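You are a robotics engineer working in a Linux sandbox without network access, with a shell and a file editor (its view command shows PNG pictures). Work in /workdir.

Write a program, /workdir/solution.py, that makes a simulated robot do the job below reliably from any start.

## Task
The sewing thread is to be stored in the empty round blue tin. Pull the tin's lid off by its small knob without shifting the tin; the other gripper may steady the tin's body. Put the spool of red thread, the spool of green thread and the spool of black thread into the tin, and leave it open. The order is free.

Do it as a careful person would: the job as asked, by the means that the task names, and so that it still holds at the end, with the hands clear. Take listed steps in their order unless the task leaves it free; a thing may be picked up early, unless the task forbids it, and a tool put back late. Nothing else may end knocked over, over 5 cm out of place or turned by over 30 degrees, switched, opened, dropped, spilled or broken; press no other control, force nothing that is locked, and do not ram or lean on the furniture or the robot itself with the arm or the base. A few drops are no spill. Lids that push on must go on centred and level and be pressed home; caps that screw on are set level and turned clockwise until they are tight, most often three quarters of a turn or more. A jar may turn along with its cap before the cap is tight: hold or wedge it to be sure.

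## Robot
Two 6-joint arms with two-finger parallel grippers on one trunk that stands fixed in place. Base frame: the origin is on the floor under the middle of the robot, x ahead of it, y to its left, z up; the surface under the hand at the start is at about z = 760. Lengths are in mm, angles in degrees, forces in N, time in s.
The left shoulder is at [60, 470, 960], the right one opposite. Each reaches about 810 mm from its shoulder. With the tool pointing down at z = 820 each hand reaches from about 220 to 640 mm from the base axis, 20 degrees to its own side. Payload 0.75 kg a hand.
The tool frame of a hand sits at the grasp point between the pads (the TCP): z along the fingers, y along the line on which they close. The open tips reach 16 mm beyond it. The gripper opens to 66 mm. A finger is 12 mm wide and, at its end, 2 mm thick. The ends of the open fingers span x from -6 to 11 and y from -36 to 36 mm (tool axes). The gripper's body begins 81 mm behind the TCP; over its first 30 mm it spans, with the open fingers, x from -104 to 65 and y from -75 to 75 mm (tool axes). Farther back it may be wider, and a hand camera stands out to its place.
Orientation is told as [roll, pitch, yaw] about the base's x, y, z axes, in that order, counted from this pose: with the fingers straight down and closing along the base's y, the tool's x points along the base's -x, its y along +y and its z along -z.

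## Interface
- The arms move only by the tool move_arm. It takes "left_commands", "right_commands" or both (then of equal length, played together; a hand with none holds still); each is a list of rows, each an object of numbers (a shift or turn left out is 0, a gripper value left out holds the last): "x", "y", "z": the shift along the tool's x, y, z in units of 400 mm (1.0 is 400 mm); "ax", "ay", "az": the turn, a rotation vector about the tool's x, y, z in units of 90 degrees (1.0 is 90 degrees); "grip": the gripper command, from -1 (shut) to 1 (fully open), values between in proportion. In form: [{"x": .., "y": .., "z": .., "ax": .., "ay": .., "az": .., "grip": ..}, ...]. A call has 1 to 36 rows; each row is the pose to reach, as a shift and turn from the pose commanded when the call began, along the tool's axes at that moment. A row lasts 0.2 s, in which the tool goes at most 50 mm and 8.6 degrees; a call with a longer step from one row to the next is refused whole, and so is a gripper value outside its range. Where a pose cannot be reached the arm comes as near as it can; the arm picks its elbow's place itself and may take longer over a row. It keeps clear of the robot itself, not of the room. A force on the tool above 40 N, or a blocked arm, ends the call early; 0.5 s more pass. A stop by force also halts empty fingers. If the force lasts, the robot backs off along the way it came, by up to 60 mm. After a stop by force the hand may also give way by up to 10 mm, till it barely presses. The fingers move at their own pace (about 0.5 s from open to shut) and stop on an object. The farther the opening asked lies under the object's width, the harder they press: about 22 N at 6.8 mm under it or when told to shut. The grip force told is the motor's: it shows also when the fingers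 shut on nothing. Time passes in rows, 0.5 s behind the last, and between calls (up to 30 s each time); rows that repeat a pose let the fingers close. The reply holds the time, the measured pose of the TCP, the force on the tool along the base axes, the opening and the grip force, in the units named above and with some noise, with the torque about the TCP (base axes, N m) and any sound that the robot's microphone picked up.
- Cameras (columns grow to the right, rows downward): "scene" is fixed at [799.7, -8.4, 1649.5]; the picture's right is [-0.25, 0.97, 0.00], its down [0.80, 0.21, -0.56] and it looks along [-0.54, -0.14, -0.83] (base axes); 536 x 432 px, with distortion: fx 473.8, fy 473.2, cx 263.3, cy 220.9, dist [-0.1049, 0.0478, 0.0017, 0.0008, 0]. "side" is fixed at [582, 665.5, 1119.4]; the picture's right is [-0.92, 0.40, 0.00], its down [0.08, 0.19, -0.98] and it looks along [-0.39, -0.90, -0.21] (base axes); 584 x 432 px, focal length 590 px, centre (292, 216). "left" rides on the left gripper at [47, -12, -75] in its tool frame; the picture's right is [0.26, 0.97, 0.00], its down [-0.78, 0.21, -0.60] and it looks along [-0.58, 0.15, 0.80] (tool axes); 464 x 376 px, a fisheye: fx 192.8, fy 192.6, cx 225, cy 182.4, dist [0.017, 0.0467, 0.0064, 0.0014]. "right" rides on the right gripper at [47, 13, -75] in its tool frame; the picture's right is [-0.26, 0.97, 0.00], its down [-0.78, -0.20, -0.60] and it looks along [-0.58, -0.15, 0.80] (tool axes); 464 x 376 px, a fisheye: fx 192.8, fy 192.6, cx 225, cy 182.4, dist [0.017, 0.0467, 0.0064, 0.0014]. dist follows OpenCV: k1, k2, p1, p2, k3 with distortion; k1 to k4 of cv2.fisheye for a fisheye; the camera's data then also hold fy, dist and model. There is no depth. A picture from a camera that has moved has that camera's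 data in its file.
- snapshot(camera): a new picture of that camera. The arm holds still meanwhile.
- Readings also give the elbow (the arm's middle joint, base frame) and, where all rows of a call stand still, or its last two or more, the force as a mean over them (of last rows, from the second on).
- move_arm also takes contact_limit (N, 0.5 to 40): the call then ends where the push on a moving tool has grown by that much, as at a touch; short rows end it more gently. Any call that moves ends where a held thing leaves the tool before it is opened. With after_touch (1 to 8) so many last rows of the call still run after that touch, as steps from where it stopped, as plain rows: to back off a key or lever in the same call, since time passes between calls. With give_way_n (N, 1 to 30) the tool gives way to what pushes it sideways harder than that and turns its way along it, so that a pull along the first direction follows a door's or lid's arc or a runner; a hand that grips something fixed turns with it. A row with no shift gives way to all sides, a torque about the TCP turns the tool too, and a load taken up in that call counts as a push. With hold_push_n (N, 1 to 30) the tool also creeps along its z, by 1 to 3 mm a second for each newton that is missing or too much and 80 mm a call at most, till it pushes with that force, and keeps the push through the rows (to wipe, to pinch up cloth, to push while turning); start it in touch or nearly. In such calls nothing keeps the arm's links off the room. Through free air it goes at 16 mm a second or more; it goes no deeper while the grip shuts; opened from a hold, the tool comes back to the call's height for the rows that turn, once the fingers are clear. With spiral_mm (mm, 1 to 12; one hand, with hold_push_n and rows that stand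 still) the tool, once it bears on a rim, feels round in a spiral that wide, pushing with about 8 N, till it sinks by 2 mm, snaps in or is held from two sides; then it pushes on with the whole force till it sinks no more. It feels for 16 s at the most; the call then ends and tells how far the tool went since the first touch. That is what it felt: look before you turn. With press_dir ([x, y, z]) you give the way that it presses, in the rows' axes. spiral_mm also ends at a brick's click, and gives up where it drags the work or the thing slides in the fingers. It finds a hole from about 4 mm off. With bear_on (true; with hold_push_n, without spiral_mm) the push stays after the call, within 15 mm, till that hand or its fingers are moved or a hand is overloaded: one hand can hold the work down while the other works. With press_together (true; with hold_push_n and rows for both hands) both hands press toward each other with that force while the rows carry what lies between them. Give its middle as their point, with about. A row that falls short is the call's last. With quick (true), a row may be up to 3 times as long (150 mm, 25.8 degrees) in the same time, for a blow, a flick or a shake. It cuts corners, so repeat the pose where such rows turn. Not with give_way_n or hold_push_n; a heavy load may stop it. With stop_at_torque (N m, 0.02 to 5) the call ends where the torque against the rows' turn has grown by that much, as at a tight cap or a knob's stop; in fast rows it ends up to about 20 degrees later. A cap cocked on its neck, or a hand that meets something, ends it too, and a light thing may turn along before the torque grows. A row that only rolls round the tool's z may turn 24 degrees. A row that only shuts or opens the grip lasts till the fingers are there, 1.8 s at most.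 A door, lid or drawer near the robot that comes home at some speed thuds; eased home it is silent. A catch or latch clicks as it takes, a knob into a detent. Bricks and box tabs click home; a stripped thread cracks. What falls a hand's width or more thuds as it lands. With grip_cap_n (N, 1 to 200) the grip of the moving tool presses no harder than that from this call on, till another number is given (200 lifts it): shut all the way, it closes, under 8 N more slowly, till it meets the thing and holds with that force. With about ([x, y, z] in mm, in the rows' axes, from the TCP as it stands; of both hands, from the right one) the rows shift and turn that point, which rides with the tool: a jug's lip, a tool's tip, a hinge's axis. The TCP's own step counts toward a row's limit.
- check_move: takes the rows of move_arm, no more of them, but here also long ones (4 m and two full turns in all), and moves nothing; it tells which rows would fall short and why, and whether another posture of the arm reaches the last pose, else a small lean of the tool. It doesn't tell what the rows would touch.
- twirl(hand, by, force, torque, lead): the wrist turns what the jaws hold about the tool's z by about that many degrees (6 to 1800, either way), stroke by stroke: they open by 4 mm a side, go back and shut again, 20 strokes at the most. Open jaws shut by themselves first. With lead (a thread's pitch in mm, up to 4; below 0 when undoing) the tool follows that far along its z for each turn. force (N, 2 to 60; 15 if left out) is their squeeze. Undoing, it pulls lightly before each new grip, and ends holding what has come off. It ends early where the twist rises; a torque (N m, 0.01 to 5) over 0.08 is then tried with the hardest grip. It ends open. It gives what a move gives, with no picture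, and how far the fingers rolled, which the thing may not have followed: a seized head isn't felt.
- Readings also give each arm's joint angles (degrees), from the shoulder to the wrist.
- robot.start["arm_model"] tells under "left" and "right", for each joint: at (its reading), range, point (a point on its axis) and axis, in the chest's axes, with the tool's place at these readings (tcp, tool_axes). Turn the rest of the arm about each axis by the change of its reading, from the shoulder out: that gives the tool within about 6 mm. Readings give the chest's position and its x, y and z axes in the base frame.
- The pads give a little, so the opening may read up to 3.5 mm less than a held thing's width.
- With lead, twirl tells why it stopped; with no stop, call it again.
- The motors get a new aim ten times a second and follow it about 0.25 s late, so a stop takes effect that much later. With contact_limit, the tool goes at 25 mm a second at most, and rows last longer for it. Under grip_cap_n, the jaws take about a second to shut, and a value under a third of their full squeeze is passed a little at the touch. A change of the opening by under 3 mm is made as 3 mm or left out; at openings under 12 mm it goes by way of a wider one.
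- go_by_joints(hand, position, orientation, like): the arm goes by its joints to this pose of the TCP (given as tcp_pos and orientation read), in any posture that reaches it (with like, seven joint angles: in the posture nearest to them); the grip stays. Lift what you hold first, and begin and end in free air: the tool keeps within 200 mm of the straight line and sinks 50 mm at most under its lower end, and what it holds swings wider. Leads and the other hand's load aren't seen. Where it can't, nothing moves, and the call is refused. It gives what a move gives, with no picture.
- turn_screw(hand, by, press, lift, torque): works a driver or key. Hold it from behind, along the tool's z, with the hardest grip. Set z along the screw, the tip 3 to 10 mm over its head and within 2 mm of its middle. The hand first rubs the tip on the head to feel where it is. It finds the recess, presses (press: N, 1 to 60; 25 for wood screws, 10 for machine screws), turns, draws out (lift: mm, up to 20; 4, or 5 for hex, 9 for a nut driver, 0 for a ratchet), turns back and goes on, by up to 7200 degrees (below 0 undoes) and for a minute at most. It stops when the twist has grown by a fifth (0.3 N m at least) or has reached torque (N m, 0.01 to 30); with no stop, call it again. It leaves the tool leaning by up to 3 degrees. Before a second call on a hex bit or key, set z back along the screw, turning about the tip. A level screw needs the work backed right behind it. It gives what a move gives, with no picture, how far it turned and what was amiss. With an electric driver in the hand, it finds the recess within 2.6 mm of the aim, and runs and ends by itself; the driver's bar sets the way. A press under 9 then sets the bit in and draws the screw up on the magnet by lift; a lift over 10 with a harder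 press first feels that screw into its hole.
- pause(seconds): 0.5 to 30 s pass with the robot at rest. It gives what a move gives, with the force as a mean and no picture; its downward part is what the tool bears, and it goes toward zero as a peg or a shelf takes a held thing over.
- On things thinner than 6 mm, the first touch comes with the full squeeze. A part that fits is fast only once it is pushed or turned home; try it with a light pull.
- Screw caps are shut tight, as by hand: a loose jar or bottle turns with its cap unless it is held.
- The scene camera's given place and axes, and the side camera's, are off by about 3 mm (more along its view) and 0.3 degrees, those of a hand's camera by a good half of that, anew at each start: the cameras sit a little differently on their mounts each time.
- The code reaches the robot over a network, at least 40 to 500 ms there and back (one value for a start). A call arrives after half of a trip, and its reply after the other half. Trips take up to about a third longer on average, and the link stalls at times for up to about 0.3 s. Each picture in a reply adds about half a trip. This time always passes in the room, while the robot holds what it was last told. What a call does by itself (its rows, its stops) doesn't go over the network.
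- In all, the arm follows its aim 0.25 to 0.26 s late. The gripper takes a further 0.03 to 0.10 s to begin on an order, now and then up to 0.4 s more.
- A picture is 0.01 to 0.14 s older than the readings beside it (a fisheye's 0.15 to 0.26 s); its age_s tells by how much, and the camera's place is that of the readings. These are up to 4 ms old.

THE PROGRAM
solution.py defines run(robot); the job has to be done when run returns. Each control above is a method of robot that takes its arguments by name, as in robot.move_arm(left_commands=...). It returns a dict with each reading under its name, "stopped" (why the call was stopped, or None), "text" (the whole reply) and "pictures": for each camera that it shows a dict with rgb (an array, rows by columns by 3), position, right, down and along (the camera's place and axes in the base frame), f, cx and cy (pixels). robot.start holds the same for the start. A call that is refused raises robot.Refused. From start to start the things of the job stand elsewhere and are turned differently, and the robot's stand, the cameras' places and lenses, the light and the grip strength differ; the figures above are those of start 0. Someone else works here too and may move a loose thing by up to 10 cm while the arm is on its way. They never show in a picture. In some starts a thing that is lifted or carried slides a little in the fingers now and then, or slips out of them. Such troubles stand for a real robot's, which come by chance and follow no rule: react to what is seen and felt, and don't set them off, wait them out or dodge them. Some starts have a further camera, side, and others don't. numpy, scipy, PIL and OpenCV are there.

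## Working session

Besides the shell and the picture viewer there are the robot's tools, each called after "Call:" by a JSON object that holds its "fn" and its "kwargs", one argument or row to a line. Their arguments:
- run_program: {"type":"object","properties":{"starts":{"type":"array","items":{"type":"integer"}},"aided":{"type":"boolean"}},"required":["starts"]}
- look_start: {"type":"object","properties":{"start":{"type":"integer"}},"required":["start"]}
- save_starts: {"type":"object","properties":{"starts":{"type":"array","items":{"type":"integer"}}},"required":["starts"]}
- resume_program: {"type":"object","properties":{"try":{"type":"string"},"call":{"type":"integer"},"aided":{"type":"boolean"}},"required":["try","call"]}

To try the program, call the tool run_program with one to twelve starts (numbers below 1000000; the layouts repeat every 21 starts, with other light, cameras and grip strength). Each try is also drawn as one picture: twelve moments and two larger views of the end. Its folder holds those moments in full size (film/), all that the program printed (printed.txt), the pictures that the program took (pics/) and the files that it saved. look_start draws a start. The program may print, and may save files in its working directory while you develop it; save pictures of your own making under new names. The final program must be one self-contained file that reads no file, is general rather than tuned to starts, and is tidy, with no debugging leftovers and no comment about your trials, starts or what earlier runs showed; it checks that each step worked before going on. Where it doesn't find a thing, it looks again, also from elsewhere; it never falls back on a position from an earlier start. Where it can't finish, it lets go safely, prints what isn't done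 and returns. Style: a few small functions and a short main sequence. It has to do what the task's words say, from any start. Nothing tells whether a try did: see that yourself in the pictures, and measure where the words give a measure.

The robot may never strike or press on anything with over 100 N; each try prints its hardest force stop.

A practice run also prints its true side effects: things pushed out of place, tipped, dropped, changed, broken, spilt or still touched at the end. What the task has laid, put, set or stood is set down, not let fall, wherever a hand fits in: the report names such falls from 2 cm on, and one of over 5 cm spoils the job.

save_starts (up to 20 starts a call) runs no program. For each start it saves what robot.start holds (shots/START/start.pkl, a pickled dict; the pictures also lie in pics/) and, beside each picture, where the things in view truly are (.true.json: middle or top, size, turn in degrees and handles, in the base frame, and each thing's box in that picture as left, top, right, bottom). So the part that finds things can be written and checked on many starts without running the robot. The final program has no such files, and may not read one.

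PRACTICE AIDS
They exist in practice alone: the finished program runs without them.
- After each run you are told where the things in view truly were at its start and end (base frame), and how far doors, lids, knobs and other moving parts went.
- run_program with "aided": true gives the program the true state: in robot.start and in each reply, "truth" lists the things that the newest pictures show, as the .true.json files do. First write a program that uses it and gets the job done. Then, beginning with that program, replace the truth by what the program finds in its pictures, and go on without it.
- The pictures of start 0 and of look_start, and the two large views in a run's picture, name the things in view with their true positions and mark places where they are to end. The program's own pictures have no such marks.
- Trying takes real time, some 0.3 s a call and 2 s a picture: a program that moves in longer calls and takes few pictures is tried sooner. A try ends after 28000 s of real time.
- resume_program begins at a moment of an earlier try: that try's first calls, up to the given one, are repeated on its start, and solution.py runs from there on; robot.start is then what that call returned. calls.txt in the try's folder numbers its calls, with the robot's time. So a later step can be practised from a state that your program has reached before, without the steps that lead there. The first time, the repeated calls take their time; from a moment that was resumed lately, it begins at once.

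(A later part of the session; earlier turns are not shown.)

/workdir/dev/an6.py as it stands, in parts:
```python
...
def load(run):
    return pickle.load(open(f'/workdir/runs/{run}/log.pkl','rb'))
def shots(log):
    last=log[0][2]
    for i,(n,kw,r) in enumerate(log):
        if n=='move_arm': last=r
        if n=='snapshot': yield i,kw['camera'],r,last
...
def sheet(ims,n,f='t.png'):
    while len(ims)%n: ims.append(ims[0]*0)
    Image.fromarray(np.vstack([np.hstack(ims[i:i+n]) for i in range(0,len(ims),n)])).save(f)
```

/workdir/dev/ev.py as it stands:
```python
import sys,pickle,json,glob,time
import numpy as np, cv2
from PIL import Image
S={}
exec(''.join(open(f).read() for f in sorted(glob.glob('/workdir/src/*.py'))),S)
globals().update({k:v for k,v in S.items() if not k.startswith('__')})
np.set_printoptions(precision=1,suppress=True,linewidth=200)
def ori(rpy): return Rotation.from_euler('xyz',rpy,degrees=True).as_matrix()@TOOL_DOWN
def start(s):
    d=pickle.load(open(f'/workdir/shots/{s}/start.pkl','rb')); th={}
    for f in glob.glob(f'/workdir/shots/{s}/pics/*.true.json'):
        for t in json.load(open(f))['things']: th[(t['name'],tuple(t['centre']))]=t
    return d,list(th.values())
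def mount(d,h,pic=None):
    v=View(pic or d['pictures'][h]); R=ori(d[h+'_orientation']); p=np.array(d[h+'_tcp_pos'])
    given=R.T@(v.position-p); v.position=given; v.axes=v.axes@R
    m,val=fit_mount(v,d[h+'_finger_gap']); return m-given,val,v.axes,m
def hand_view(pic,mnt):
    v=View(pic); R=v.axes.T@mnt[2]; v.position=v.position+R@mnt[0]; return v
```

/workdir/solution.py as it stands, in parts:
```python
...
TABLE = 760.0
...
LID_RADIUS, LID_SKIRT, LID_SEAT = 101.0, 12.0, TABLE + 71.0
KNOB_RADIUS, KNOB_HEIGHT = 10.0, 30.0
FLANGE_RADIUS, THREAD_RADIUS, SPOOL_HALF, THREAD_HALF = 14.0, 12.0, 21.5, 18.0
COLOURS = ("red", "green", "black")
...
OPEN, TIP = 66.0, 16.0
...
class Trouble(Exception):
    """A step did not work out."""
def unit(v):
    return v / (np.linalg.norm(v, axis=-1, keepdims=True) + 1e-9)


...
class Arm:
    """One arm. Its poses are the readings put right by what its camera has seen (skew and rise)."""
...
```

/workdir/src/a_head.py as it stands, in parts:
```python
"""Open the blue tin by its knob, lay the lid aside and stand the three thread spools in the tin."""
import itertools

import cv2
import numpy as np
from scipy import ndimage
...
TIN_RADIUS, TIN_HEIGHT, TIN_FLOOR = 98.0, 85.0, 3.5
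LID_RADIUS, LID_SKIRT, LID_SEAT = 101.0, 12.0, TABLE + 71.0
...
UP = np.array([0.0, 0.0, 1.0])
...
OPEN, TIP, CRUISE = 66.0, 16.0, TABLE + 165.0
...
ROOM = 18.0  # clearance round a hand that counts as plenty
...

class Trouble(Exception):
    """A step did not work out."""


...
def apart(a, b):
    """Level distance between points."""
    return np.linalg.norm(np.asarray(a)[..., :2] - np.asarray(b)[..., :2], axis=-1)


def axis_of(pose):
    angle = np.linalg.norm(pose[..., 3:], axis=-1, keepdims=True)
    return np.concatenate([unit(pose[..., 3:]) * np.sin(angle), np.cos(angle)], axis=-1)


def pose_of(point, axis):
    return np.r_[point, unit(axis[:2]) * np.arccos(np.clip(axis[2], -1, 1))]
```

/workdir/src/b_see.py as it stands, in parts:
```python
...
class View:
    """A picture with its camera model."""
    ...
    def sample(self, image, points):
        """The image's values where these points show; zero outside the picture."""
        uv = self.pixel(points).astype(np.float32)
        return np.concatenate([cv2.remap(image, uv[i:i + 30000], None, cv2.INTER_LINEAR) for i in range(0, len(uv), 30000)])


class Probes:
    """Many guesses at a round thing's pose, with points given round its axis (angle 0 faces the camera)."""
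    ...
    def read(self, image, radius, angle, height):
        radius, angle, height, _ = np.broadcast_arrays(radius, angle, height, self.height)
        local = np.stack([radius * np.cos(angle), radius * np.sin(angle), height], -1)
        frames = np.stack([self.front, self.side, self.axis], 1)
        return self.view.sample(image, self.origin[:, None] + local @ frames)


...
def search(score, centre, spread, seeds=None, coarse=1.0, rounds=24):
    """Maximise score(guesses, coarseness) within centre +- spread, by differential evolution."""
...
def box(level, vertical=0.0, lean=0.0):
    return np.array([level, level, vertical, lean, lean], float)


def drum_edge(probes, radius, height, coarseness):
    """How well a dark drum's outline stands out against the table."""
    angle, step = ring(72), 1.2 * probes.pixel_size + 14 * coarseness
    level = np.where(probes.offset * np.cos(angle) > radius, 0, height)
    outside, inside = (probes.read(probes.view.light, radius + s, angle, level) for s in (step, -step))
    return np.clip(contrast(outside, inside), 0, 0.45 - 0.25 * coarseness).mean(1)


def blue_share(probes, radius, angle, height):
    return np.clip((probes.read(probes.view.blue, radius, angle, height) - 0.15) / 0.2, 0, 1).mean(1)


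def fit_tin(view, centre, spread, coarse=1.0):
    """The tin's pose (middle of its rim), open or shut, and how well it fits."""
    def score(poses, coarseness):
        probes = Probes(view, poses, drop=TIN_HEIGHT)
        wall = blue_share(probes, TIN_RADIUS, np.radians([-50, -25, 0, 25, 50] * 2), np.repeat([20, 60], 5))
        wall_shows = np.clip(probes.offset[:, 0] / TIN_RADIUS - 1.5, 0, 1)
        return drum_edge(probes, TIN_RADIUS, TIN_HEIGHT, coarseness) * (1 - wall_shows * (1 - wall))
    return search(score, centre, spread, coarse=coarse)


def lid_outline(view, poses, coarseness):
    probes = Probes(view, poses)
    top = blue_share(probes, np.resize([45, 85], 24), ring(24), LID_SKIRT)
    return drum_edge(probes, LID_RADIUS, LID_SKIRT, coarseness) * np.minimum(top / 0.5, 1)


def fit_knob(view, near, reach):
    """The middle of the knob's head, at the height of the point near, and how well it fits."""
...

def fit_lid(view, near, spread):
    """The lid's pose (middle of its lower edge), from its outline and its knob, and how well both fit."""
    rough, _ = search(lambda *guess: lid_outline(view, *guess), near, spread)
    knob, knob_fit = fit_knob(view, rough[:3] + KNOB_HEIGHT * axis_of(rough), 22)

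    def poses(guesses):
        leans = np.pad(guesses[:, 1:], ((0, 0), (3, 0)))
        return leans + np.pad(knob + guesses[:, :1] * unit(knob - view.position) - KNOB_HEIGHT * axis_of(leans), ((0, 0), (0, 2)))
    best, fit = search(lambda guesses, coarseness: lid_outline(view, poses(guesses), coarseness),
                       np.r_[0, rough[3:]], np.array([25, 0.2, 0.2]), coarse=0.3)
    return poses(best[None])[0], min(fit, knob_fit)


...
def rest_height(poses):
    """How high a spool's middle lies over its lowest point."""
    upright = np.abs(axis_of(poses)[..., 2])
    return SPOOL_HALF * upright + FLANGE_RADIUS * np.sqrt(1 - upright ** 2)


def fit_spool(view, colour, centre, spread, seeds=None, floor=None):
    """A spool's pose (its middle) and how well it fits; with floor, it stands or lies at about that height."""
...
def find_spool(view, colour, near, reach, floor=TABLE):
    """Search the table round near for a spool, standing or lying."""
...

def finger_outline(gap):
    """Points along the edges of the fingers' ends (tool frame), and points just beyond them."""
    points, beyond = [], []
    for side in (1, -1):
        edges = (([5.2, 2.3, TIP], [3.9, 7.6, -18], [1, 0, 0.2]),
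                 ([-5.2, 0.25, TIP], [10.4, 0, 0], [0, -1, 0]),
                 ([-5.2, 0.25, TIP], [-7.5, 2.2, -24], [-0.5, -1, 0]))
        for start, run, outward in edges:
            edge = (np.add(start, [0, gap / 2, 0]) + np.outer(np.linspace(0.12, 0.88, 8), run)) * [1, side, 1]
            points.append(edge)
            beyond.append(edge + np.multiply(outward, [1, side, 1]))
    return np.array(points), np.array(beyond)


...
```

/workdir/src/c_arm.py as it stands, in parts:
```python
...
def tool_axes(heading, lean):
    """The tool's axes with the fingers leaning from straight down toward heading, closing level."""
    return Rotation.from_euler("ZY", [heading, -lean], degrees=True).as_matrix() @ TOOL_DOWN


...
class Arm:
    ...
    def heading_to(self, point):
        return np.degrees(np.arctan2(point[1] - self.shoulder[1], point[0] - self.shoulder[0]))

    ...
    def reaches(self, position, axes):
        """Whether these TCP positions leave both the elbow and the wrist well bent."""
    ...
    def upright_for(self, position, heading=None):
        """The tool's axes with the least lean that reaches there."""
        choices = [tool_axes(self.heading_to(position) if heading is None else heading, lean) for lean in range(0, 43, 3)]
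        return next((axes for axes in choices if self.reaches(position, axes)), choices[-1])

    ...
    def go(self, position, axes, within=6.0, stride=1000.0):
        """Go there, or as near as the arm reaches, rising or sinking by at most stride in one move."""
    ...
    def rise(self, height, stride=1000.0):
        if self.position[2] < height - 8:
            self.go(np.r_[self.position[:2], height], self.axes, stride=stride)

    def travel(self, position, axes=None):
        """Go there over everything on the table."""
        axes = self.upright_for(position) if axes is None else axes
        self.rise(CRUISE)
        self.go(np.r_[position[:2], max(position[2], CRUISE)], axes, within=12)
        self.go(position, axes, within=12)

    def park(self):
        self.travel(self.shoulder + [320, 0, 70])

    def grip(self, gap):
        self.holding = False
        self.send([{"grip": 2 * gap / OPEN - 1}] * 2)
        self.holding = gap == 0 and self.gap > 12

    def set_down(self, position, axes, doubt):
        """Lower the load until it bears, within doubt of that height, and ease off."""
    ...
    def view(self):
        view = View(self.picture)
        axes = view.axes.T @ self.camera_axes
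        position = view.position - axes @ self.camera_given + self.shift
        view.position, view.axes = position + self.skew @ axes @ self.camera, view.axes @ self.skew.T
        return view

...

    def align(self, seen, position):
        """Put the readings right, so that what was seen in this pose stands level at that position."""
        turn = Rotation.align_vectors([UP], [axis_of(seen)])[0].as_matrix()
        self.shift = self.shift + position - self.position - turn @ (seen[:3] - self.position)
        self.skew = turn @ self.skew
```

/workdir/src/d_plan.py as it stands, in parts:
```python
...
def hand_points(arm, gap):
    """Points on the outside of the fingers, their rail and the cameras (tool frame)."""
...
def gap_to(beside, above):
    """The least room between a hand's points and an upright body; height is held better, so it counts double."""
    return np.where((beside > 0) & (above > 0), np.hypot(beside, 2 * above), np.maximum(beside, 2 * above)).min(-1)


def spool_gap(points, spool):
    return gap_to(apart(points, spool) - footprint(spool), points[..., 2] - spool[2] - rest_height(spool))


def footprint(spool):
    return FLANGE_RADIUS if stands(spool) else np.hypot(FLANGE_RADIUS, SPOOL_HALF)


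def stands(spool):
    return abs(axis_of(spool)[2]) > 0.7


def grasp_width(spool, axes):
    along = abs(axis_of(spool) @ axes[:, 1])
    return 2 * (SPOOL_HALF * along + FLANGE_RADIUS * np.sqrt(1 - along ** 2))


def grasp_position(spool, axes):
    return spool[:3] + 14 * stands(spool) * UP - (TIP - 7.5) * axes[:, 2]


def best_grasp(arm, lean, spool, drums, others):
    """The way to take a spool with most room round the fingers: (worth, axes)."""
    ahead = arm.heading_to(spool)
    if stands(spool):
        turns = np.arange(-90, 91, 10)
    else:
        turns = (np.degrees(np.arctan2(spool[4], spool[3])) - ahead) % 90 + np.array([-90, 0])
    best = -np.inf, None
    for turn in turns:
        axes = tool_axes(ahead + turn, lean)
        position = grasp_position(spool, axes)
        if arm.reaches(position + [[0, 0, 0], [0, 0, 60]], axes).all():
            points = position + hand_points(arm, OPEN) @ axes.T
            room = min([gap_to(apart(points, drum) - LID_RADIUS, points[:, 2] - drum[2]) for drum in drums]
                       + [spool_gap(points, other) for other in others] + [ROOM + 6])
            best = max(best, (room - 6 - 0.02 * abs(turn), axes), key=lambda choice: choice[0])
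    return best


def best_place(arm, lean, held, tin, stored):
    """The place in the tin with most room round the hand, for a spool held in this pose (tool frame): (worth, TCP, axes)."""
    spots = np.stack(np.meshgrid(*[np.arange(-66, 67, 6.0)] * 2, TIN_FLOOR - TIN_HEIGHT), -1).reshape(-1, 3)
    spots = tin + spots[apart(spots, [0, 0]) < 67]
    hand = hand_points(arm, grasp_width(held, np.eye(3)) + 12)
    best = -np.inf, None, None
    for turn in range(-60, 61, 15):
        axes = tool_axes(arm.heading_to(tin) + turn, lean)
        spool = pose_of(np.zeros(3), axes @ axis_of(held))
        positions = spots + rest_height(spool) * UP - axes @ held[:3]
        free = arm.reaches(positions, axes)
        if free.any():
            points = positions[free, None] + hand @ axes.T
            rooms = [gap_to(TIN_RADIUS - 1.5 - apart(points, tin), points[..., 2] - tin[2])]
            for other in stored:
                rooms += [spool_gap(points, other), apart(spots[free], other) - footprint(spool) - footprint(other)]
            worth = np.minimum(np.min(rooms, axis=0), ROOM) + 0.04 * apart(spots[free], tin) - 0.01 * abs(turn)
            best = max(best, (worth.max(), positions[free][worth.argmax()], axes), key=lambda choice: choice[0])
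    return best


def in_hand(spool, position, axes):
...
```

```bash
cd /workdir && python3 - <<'E'
s=open('/workdir/src/d_plan.py').read()
s=s[:s.index("def best_grasp(")]+'''def best_grasp(arm, lean, spool, drums, others):
    """The way to take a spool with most room round the fingers: (room, axes)."""
    ahead = arm.heading_to(spool)
    if stands(spool):
        turns = np.arange(-90, 91, 10)
    else:
        turns = (np.degrees(np.arctan2(spool[4], spool[3])) - ahead) % 90 + np.array([-90, 0])
    choices = [(-np.inf, None)]
    for turn in turns:
        axes = tool_axes(ahead + turn, lean)
        position = grasp_position(spool, axes)
        if arm.reaches(position + [[0, 0, 0], [0, 0, 60]], axes).all():
            points = position + hand_points(arm, OPEN) @ axes.T
            rooms = [gap_to(apart(points, drum) - LID_RADIUS, points[:, 2] - drum[2]) for drum in drums]
            rooms += [spool_gap(points, other) for other in others]
            choices.append((min(rooms + [ROOM + 4]) - 0.03 * abs(turn), axes))
    return max(choices, key=first)


def best_place(arm, lean, held, tin, stored):
    """The place in the tin with most room, for a spool held in this pose of the tool's frame: (room, its pose, axes)."""
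    spots = np.stack(np.meshgrid(*[np.arange(-66, 67, 5.5)] * 2, TIN_FLOOR - TIN_HEIGHT), -1).reshape(-1, 3)
    spots = tin + spots[apart(spots, [0, 0]) < 67]
    hand = hand_points(arm, grasp_width(held, np.eye(3)) + 12) - held[:3]
    choices = [(-np.inf, None, None)]
    for turn in range(-60, 61, 15):
        axes = tool_axes(arm.heading_to(tin) + turn, lean)
        spool = pose_of(np.zeros(3), axes @ axis_of(held))
        middles = spots + rest_height(spool) * UP
        middles = middles[arm.reaches(middles - axes @ held[:3], axes)]
        if len(middles):
            points = middles[:, None] + hand @ axes.T
            rooms = [gap_to(TIN_RADIUS - 1.5 - apart(points, tin), points[..., 2] - tin[2])]
            for other in stored:
                rooms += [spool_gap(points, other), apart(middles, other) - footprint(spool) - footprint(other)]
            room = np.minimum(np.min(rooms, axis=0), ROOM) + 0.04 * (apart(middles, tin) - 67) - 0.01 * abs(turn)
            choices.append((room.max(), np.r_[middles[room.argmax()], spool[3:]], axes))
    return max(choices, key=first)


def in_hand(spool, position, axes):
    """A spool's pose in the tool's frame."""
    return pose_of((spool[:3] - position) @ axes, axis_of(spool) @ axes)


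def best_transfer(arms, spool, tin, drums, others, stored):
    """The arm, lean and place that leave most room both at the spool and in the tin."""
    best = Transfer(-np.inf, None, None, None)
    for lean, arm in itertools.product(range(0, 40, 3), arms):
        grasp_room, axes = best_grasp(arm, lean, spool, drums, others)
        if grasp_room - 0.06 * lean > best.room:
            room, place, _ = best_place(arm, lean, in_hand(spool, grasp_position(spool, axes), axes), tin, stored)
            best = max(best, Transfer(min(room, grasp_room) - 0.06 * lean, arm, lean, place), key=first)
    return best


def share_out(arms, loose, stored, tin, drums):
    """A transfer for each loose spool, such that they leave room for each other in the tin."""
    plans = {}
    for colour in list(loose) * 3:
        others = [spool for other, spool in loose.items() if other != colour]
        taken = [plan.place for other, plan in plans.items() if other != colour and plan.arm]
        plans[colour] = best_transfer(arms, loose[colour], tin, drums, others, stored + taken)
    return plans


'''
open('/workdir/src/d_plan.py','w').write(s)
s=open('/workdir/src/a_head.py').read()
s=s.replace("import itertools\n","import itertools\nfrom collections import namedtuple\nfrom operator import itemgetter\n")
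s=s.replace("\n\nclass Trouble","\nTransfer = namedtuple(\"Transfer\", \"room arm lean place\")\nfirst = itemgetter(0)\n\n\nclass Trouble",1)
open('/workdir/src/a_head.py','w').write(s)
E
cd dev; cat > plan1.py <<'E'
from ev import *
import types
for s in eval(sys.argv[1]):
    d,th=start(s); tin=np.r_[[t for t in th if t['name']=='trimmings tin'][0]['centre'][:2],845]; sps=[np.r_[t['centre'][:2],781.5,0,0] for t in th if t['name']=='thread spool']
    arms=[Arm(types.SimpleNamespace(start=d),n) for n in('left','right')]
    t0=time.time(); P=share_out(arms,dict(enumerate(sps)),[],tin,[tin])
    print(s,tin[:2].astype(int),*[f"| {p.arm.name[0]} l{p.lean} {p.room+.06*p.lean-.04*(apart(p.place,tin)-67):.0f} {(p.place[:2]-tin[:2]).round().astype(int)}" for p in P.values()],'%.0fs'%(time.time()-t0),flush=True)
E
(OMP_NUM_THREADS=1 python3 plan1.py 'range(0,21,2)' > a.txt 2>&1 &  OMP_NUM_THREADS=1 python3 plan1.py 'range(1,21,2)' > b.txt 2>&1; wait); cat a.txt b.txt
```

```text
0 [ 450 -100] | r l15 18 [38 38] | r l0 18 [-28 -22] | r l0 18 [ 22 -11] 6s
2 [500  50] | l l0 18 [-28  22] | l l33 18 [ 50 -44] | r l21 8 [-11 -22] 3s
4 [ 450 -100] | l l39 10 [44  6] | r l0 18 [-28 -22] | r l9 18 [ 0 50] 5s
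6 [ 450 -100] | r l33 11 [ 60 -22] | r l0 18 [-28 -22] | r l6 18 [28 33] 5s
8 [550   0] | l l39 11 [55 11] | r l24 14 [-11  -6] | r l39 10 [ 6 38] 2s
10 [500  50] | l l0 18 [-28  22] | r l36 13 [38 -6] | r l21 8 [-11 -22] 3s
12 [ 450 -100] | r l27 18 [33 55] | r l0 18 [-28 -22] | r l9 18 [33 -6] 5s
14 [ 450 -100] | l l39 10 [44  6] | r l0 18 [-28 -22] | r l9 18 [ 0 50] 5s
16 [450   0] | l l0 18 [-22  28] | r l0 18 [-22 -28] | r l27 18 [38 50] 5s
18 [ 450 -100] | l l39 10 [44  6] | r l0 18 [-28 -22] | r l6 17 [-11  44] 4s
20 [ 450 -100] | l l39 10 [44  6] | r l0 18 [-28 -22] | r l9 18 [ 0 50] 5s
1 [500  50] | l l0 18 [-28  22] | r l36 13 [38 -6] | r l21 8 [-11 -22] 3s
3 [ 450 -100] | r l24 18 [44 44] | r l0 18 [-28 -22] | r l0 18 [ 22 -11] 5s
5 [ 450 -100] | r l6 18 [33 28] | r l0 18 [-22  16] | r l0 18 [-11 -33] 6s
7 [ 450 -100] | r l21 18 [44 38] | r l0 18 [-28 -22] | r l0 18 [ 22 -11] 6s
9 [ 450 -100] | l l39 10 [44  6] | r l0 18 [-28 -22] | r l9 18 [ 0 50] 5s
11 [450   0] | l l0 18 [-22  28] | r l0 18 [-22 -28] | r l27 18 [38 50] 5s
13 [ 450 -100] | r l27 18 [44 44] | r l0 18 [-28 -22] | r l0 18 [ 22 -11] 6s
15 [ 450 -100] | l l39 10 [44  6] | r l0 18 [-28 -22] | r l9 18 [ 0 50] 5s
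17 [ 450 -100] | r l3 18 [28 28] | r l12 17 [-33  11] | r l0 18 [ -6 -33] 7s
19 [450   0] | l l0 18 [-22  28] | r l0 18 [-22 -28] | r l27 18 [38 50] 5s
```

```bash
cd /workdir && cat >> src/b_see.py <<'E'
def table_map(view):
    """Where the picture shows bare, pale table; soft shadows don't count."""
    shade = cv2.GaussianBlur(np.log(view.rgb + 0.1), (0, 0), 1.0)
    rough = cv2.morphologyEx(shade, cv2.MORPH_GRADIENT, np.ones((3, 3))).max(axis=2)
    return ((view.light > 0.35) & (np.abs(view.blue) < 0.2) & (rough < 0.1)).astype(np.float32)


E
cd dev && cat > an12.py <<'E'
from an6 import *
ims=[]
for s in (1,4,8,14,16,18):
    log=load(f'006_start{s}'); tin=np.array([t for t in log[0][2]['truth'] if t['name']=='trimmings tin'][0]['centre'])
    g=np.stack(np.meshgrid(np.arange(300,-301,-4.)+tin[0],np.arange(720,-721,-4.)+tin[1],760,indexing='ij'),-1)[:,:,0]
    row=[]
    for i,c,r,last in list(shots(log))[:3]:
        v=View(r['pictures'][c]); rgb=np.clip(v.sample(v.rgb,g)*220,0,255); t=v.sample(table_map(v),g)
        rgb[t<.5]*=[1,.45,.45]; row.append(cv2.resize(rgb.astype(np.uint8),None,fx=1.6,fy=1.6))
    ims+=row
sheet(ims,3)
E
python3 an12.py
```

```text
(no output)
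```

View /workdir/dev/t.png

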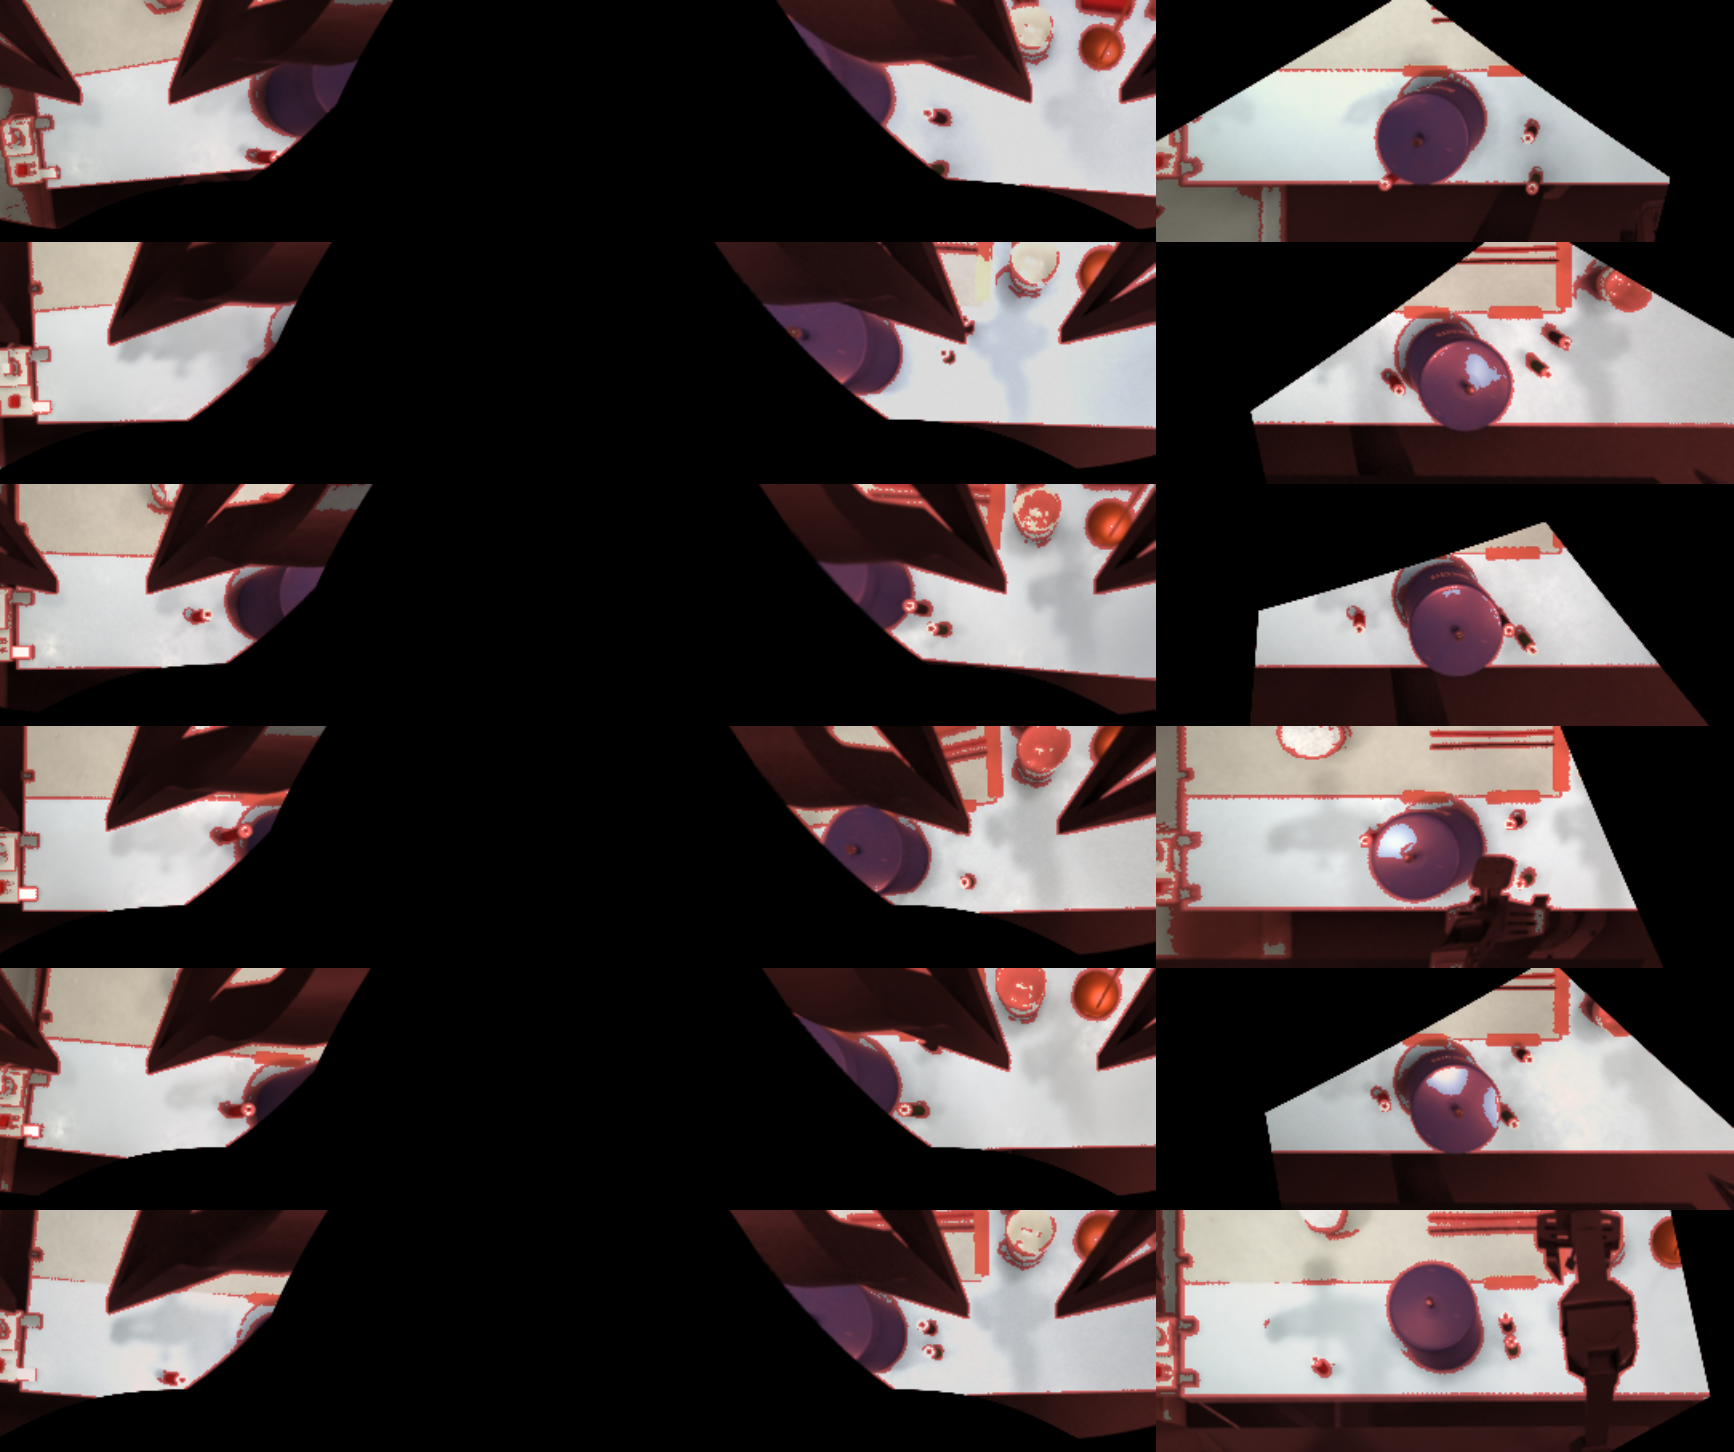

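```bash
cd /workdir && python3 - <<'E'
s=open('/workdir/src/d_plan.py').read()
old=s[s.index("def best_place("):s.index("def in_hand(")]
new='''def best_place(arm, leans, held, tin, stored):
    """The place in the tin with most room, for a spool held in this pose of the tool's frame: (room, its pose, axes)."""
    spots = np.stack(np.meshgrid(*[np.arange(-66, 67, 5.5)] * 2, TIN_FLOOR - TIN_HEIGHT), -1).reshape(-1, 3)
    spots = tin + spots[apart(spots, [0, 0]) < 67]
    hand = hand_points(arm, release_gap(held)) - held[:3]
    choices = [(-np.inf, None, None)]
    for lean, turn in itertools.product(leans, range(-60, 61, 15)):
        axes = tool_axes(arm.heading_to(tin) + turn, lean)
        spool = pose_of(np.zeros(3), axes @ axis_of(held))
        askew = abs((np.degrees(np.linalg.norm(spool[3:])) + 45) % 90 - 45)
        middles = spots + rest_height(spool) * UP
        middles = middles[arm.reaches(middles - axes @ held[:3], axes)]
        if len(middles):
            points = middles[:, None] + hand @ axes.T
            rooms = [gap_to(TIN_RADIUS - 1.5 - apart(points, tin), points[..., 2] - tin[2])]
            for other in stored:
                rooms += [spool_gap(points, other), apart(middles, other) - footprint(spool) - footprint(other)]
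            room = np.minimum(np.min(rooms, axis=0), ROOM) + 0.04 * (apart(middles, tin) - 67)
            choices.append((room.max() - 0.01 * abs(turn) - 0.06 * askew ** 2, np.r_[middles[room.argmax()], spool[3:]], axes))
    return max(choices, key=first)


'''
s=s.replace(old,new).replace("best_place(arm, lean, in_hand","best_place(arm, [lean], in_hand")
old=s[s.index("def grasp_width("):s.index("def grasp_position(")]
new='''def release_gap(held):
    along = abs(axis_of(held)[1])
    return min(2 * (SPOOL_HALF * along + FLANGE_RADIUS * np.sqrt(1 - along ** 2)) + 12, OPEN)


'''
s=s.replace(old,new)
s+='''def free_spot(view, arm, tin, spools):
    """A place for the lid on the arm's side of the tin: (room round it, the middle of its lower edge)."""
    steps = np.arange(-200, 201, 4.0), arm.side * np.arange(0, 700, 4.0)
    spots = np.stack(np.meshgrid(tin[0] + steps[0], tin[1] + steps[1], TABLE), -1)[:, :, 0]
    bare = np.pad(view.sample(table_map(view), spots) > 0.5, 1)
    room = 4 * ndimage.distance_transform_edt(bare)[1:-1, 1:-1] - LID_RADIUS
    elbow_room = np.min([apart(spots, tin) - TIN_RADIUS] + [apart(spots, spool) for spool in spools], axis=0) - LID_RADIUS
    room = np.minimum(room, elbow_room - 30)
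    best = np.argmax(np.minimum(room, 25) + 0.1 * np.minimum(elbow_room, 110) - 0.01 * apart(spots, tin))
    return room.flat[best], spots.reshape(-1, 3)[best]


'''
open('/workdir/src/d_plan.py','w').write(s)

s=open('/workdir/src/b_see.py').read()
old=s[s.index("def fit_tin("):s.index("def lid_outline(")]
new='''def fit_tin(view, near, spread):
    """The tin's pose (middle of its rim), open or shut, and how well it fits."""
    def score(poses, coarseness):
        probes = Probes(view, poses, drop=TIN_HEIGHT)
        wall = blue_share(probes, TIN_RADIUS, np.radians([-50, -25, 0, 25, 50] * 2), np.repeat([20, 60], 5))
        wall_shows = np.clip(probes.offset[:, 0] / TIN_RADIUS - 1.5, 0, 1)
        level = 1 - 16 * (poses[:, 3:] ** 2).sum(1)
        return drum_edge(probes, TIN_RADIUS, TIN_HEIGHT, coarseness) * (1 - wall_shows * (1 - wall)) * level
    rough, _ = search(score, np.r_[near, 0, 0], spread)
    return search(score, rough, np.minimum(box(8, 5, 0.04), spread[2]), coarse=0.3)


'''
s=s.replace(old,new)
s=s.replace('''def fit_lid(view, near, spread):
    """The lid's pose (middle of its lower edge), from its outline and its knob, and how well both fit."""
    rough, _ = search(lambda *guess: lid_outline(view, *guess), near, spread)''','''def fit_lid(view, near, spread):
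    """The lid's pose (middle of its lower edge), from its outline and its knob, and how well both fit."""
    rough, _ = search(lambda *guess: lid_outline(view, *guess), np.r_[near, 0, 0], spread)''')
open('/workdir/src/b_see.py','w').write(s)
E
cat > src/e_job.py <<'E'
# ---------------------------------------------------------------- the job

class Job:
    """What is known of the things on the table, and the steps that deal with them."""

    def __init__(self, robot):
        self.robot, self.arms = robot, [Arm(robot, "left"), Arm(robot, "right")]
        self.tin = self.lid = None
        self.is_open, self.loose, self.stored = False, {}, {}

    def use(self, arm):
        """Get the other arm out of this one's way."""
        for other in self.arms:
            if other is not arm:
                other.park()
        return arm

    def scene(self):
        return View(self.robot.snapshot(camera="scene")["pictures"]["scene"])

    def look_down(self, arm, ahead, aside, height=290):
        """A hand's view from high up, so far ahead of the tin and to the arm's side of it."""
        position = np.r_[self.tin[:2], TABLE] + [ahead, arm.side * aside, height]
        self.use(arm).travel(position, arm.upright_for(position, 0))
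        return arm.look()

    def views(self):
        """Views of the table from one place after another."""
        self.use(None)
        yield self.scene()
        for (ahead, aside), arm in itertools.product(((-30, 170), (-130, 60), (-15, 400), (80, 230)), self.arms):
            yield self.look_down(arm, ahead, aside, 230)

    def find_tin(self):
        self.use(None)
        for look in [self.scene] + [arm.look for arm in self.arms]:
            pose, fit = fit_tin(look(), [450, 0, TABLE + TIN_HEIGHT], box(300))
            note("tin", pose, fit)
            if fit > 0.07:
                self.tin = pose[:3]
                self.lid = np.r_[pose[:2], LID_SEAT, 0, 0]
                return
        raise Trouble("the tin is not to be seen")

    def align(self, arm, reach=110):
        """Put an arm's readings right by the tin under its camera."""
        mark = self.tin if self.is_open else self.lid[:3]
        seen, fit = (fit_tin if self.is_open else fit_lid)(arm.look(), mark, box(reach, 20))
        note("align", arm.name, seen[:3] - mark, np.degrees(seen[3:]), fit)
        if fit < 0.05:
            raise Trouble("the tin is not where it stood")
        place = arm.level(seen)
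        if apart(place, mark) > 35:
            self.tin[:2] = mark[:2] = place[:2]
        arm.shift = arm.shift + mark - place

    def sight_tin(self, arm):
        self.use(arm).travel(self.tin + 110 * UP - 40 * unit((self.tin - arm.shoulder) * [1, 1, 0]))
        self.align(arm)

    def find_spools(self):
        """Look for the spools whose places aren't known, until each is seen clearly."""
        found = {colour: (0.15, None) for colour in COLOURS if colour not in {**self.loose, **self.stored}}
        for view in self.views() if found else []:
            for colour in found:
                spool, fit = find_spool(view, colour, self.tin, 420)
                note("find", colour, spool, fit)
                if apart(spool, self.tin) > TIN_RADIUS:
                    found[colour] = max(found[colour], (fit * (1 if stands(spool) else 0.7), on_floor(view, spool)), key=first)
            if min(map(first, found.values())) > 0.4:
                break
        self.loose.update({colour: spool for colour, (_, spool) in found.items() if spool is not None})

    def grip_knob(self, arm, axes):
        """Close the fingers on the knob, centred so that they don't shove the tin."""
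        offset = -(TIP - 7) * axes[:, 2]
        knob = self.lid[:3] + KNOB_HEIGHT * axis_of(self.lid)
        arm.travel(knob + offset + 60 * UP, axes)
        self.align(arm)
        knob = self.lid[:3] + KNOB_HEIGHT * axis_of(self.lid)
        for height in (22, 0, 0, 0, 0, 0, 0):
            arm.go(knob + offset + height * UP, axes, within=1.5 if height else 0.8, stride=12)
            knob, fit = fit_knob(arm.look(), knob, 12)
            miss = (knob + offset - arm.position) @ axes
            note("knob", miss, fit)
            if fit < 0.04:
                break
            if np.all(np.abs(miss) < [2.5, 0.7, 2.5]):
                arm.grip(0)
                break
        if not arm.holding:
            raise Trouble("the knob was missed")

    def open_tin(self):
        arm = min(self.arms, key=lambda arm: apart(arm.shoulder, self.tin))
        room, spot = free_spot(self.look_down(arm, -15, 400), arm, self.tin, list(self.loose.values()))
        note("spot", spot, room)
        axes = arm.upright_for(self.tin + 60 * UP)
        self.grip_knob(arm, axes)
        start, axes = arm.position, arm.axes
        arm.go(start + 30 * UP, axes, within=2, stride=3)
        arm.go(start + 55 * UP, axes)
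        self.scene()
        goal = spot + start - self.lid[:3]
        arm.go(np.r_[goal[:2], start[2] + 55], axes)
        arm.set_down(goal, axes, 14)
        arm.grip(OPEN)
        arm.rise(TABLE + 80, stride=10)
        self.lid, self.is_open = np.r_[spot, 0, 0], True

    def drums(self):
        """The tops of the tin and of the lid."""
        return [self.tin, self.lid[:3] + (LID_SKIRT + 6) * UP]

    def spot_spool(self, arm, colour, reach):
        """See a spool again from close by; if it isn't near where it was, its grasp has to be planned anew."""
        view, known = arm.look(), self.loose.pop(colour)
        spool, fit = find_spool(view, colour, known, reach)
        note("spool", colour, spool - known, fit)
        if fit > 0.25:
            self.loose[colour] = spool
            if apart(spool, known) < reach and stands(spool) == stands(known):
                return spool
        else:
            spool, fit = find_spool(view, colour, known, 150)
            note("wider", colour, spool - known, fit)
            if fit > 0.3:
                self.loose[colour] = spool
        raise Trouble(f"the {colour} spool is not where it was")

    def pick(self, arm, colour, lean):
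        """Take a spool; gives its pose in the tool's frame."""
        spool = self.loose[colour]
        others = [spool for other, spool in self.loose.items() if other != colour]
        for reach in (30, 15):
            room, axes = best_grasp(arm, lean, spool, self.drums(), others)
            if axes is None:
                raise Trouble(f"the {colour} spool is out of reach")
            arm.travel(np.r_[spool[:2], CRUISE - 15] + 25 * unit(axes[:, 0] * [1, 1, 0]), axes)
            spool = self.spot_spool(arm, colour, reach)
        for height in (70, 32, 0, 0, 0):
            arm.go(grasp_position(spool, axes) + height * UP, axes, within=1.5 + height / 20, stride=15)
            spool = self.spot_spool(arm, colour, 15)
            miss = (grasp_position(spool, axes) - arm.position) @ axes
            note("miss", miss)
            if np.all(np.abs(miss) < [2, 1.5, 2.5]):
                arm.grip(0)
                break
        if not arm.holding:
            raise Trouble(f"the {colour} spool was missed")
        del self.loose[colour]
        return in_hand(spool, arm.position, arm.axes)

    def see_held(self, arm, view, colour, held):
        """How the spool sits in the fingers now."""
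        spool, fit = fit_spool(view, colour, pose_of(arm.position + arm.axes @ held[:3], arm.axes @ axis_of(held)), box(12, 12, 0.4))
        note("held", in_hand(spool, arm.position, arm.axes) - held, np.degrees(spool[3:]), fit)
        return in_hand(spool, arm.position, arm.axes) if fit > 0.15 else held

    def put_in(self, arm, colour, held, taken):
        """Carry the held spool over the rim and stand it on the tin's floor."""
        arm.rise(TABLE + 70, stride=15)
        arm.rise(CRUISE)
        held = self.see_held(arm, arm.look(), colour, held)
        room, place, axes = best_place(arm, range(0, 40, 3), held, self.tin, taken)
        note("place", place[:3] - self.tin, room)
        for height in (120, 65):
            position = place[:3] - axes @ held[:3] + height * UP
            arm.travel(position, axes) if height > 100 else arm.go(position, axes, within=2, stride=15)
            self.align(arm, 25)
            held = self.see_held(arm, arm.view(), colour, held)
        place = pose_of(place[:3], axes @ axis_of(held))
        place[2] = TABLE + TIN_FLOOR + rest_height(place)
        arm.set_down(place[:3] - axes @ held[:3], axes, 4)
        arm.grip(release_gap(held))
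        arm.rise(TABLE + TIN_HEIGHT + 40, stride=10)
        arm.rise(CRUISE)
        arm.grip(OPEN)
        self.stored[colour] = place
        view = arm.look()
        for other, known in self.stored.items():
            spool, fit = find_spool(view, other, known, 40, TABLE + TIN_FLOOR)
            note("stored", other, spool - known, fit)

    def store_spool(self):
        plans = share_out(self.arms, self.loose, list(self.stored.values()), self.tin, self.drums())
        colour = max(plans, key=lambda colour: plans[colour].room)
        room, arm, lean, _ = plans.pop(colour)
        note("plan", colour, arm.name, lean, room)
        held = self.pick(self.use(arm), colour, lean)
        self.put_in(arm, colour, held, list(self.stored.values()) + [plan.place for plan in plans.values() if plan.arm])


def run(robot):
    job = Job(robot)
    job.find_tin()
    for arm in job.arms:
        job.sight_tin(arm)
    job.find_spools()
    job.open_tin()
    for _ in range(8):
        job.find_spools()
        if not job.loose:
            break
        try:
            job.store_spool()
        except Trouble as trouble:
            print(trouble)
            for arm in job.arms:
                arm.grip(OPEN)
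    job.use(None)
E
python3 - <<'E'
s=open('/workdir/src/c_arm.py').read()
old=s[s.index("    def align(self"):]
new='''    def level(self, seen):
        """Put the skew right, so that what was seen in this pose stands level; gives where it then is."""
        turn = Rotation.align_vectors([UP], [axis_of(seen)])[0].as_matrix()
        self.skew = turn @ self.skew
        return self.position + turn @ (seen[:3] - self.position)


'''
open('/workdir/src/c_arm.py','w').write(s.replace(old,new))
s=open('/workdir/src/b_see.py').read()
s=s.replace("def finger_outline(",'''def on_floor(view, spool):
    """The pose of a spool seen from afar, slid along the line of sight to rest on the table."""
    sight = spool[:3] - view.position
    return np.r_[spool[:3] + sight * (TABLE + rest_height(spool) - spool[2]) / sight[2], spool[3:]]


def finger_outline(''')
open('/workdir/src/b_see.py','w').write(s)
E
cat > dev/logwrap.py <<'E'


NOTES = []
def note(*items):
    fmt = lambda x: np.array2string(x, precision=1, suppress_small=True) if isinstance(x, np.ndarray) else f"{x:.2f}" if isinstance(x, (float, np.floating)) else str(x)
    NOTES.append(f"{len(globals().get('LOG', [0])) - 1:4d} " + " ".join(map(fmt, items)))

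_print = print
def print(*items):
    note("PRINT", *items); _print(*items)

_run = run
def run(robot):
    import pickle, time, traceback
    log = [('start', {}, robot.start)]
    class Spy:
        def __getattr__(self, name):
            item = getattr(robot, name)
            if not callable(item) or isinstance(item, type): return item
            def call(**kw):
                rep = item(**kw); log.append((name, kw, rep))
                if rep.get('stopped'): print('stopped:', str(rep['stopped'])[:150])
                return rep
            return call
    globals()['LOG'] = log
    try: _run(Spy())
    finally:
        pickle.dump(log, open('log.pkl', 'wb'))
        open('notes.txt', 'w').write("\n".join(NOTES) + "\n")
E
cat > dev/build.sh <<'E'
cd /workdir && cat src/*.py dev/logwrap.py > solution.py && python3 -c "import ast;ast.parse(open('solution.py').read())" && wc -l solution.py
E
sh dev/build.sh
```

```text
856 solution.py
```

Call:
{"fn": "run_program", "kwargs": {
  "starts": [0,8],
  "aided": true
}}

```text
start 0: the program ran to its end; ended at 351 s after 258 calls; force stops 0; side effects: none; picture: runs/007_start0/film.png
truly, at the start (base frame, mm): trimmings tin middle [450.0, -100.0, 802.0], turned 90.0 degrees; thread spool middle [339.0, 92.0, 781.0], turned -31.0 degrees; thread spool middle [308.0, -123.0, 781.0], turned 179.0 degrees; thread spool middle [503.0, -361.0, 781.0], turned -118.0 degrees; lid middle [450.0, -100.0, 848.0], turned 90.0 degrees
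truly, at the end (base frame, mm): trimmings tin middle [451.0, -96.0, 802.0], turned 90.0 degrees; thread spool middle [482.0, -52.0, 785.0], turned -36.0 degrees; thread spool middle [424.0, -109.0, 785.0], turned -157.0 degrees; thread spool middle [480.0, -105.0, 785.0], turned -89.0 degrees; lid middle [425.0, -564.0, 777.0], turned 90.0 degrees; glue gun plug middle [430.0, 612.0, 774.0], turned 90.0 degrees; outlet switch middle [350.0, 612.0, 765.0], turned to 12.0 degrees (shut -12.0, open 12.0); bead bowl middle [650.0, -500.0, 783.0], turned 90.0 degrees; lid middle [765.0, -470.0, 844.0], turned 90.0 degrees; ornament stand middle [672.0, -680.0, 864.0], turned 90.0 degrees; bead jar middle [765.0, -470.0, 804.0], turned 90.0 degrees
truly, parts that move: outlet switch turns from -12 (shut) to 12 (open) degrees: 12 at the start, 12 to 12 on the way, 12 at the end

start 8: the program ran to its end; ended at 412 s after 317 calls; force stops 0; side effects: none; picture: runs/007_start8/film.png
truly, at the start (base frame, mm): trimmings tin middle [550.0, 0.0, 802.0], turned 90.0 degrees; thread spool middle [519.0, 210.0, 781.0], turned 9.0 degrees; thread spool middle [470.0, -192.0, 781.0], turned -5.0 degrees; thread spool middle [516.0, -138.0, 781.0], turned 138.0 degrees; lid middle [550.0, 0.0, 848.0], turned 90.0 degrees
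truly, at the end (base frame, mm): trimmings tin middle [552.0, -3.0, 802.0], turned 89.0 degrees; thread spool middle [519.0, 210.0, 781.0], turned 9.0 degrees; thread spool middle [533.0, -15.0, 785.0], turned 6.0 degrees; thread spool middle [571.0, -33.0, 785.0], turned 91.0 degrees; lid middle [524.0, 412.0, 777.0], turned 91.0 degrees; outlet switch middle [450.0, 712.0, 765.0], turned to 12.0 degrees (shut -12.0, open 12.0); glue gun plug middle [530.0, 712.0, 774.0], turned 90.0 degrees; bead bowl middle [750.0, -400.0, 783.0], turned 90.0 degrees
truly, parts that move: outlet switch turns from -12 (shut) to 12 (open) degrees: 12 at the start, 12 to 12 on the way, 12 at the end
the red spool is not where it was
the black spool is not where it was
the red spool is not where it was
the red spool is not where it was
the red spool is not where it was
the red spool is not where it was
```

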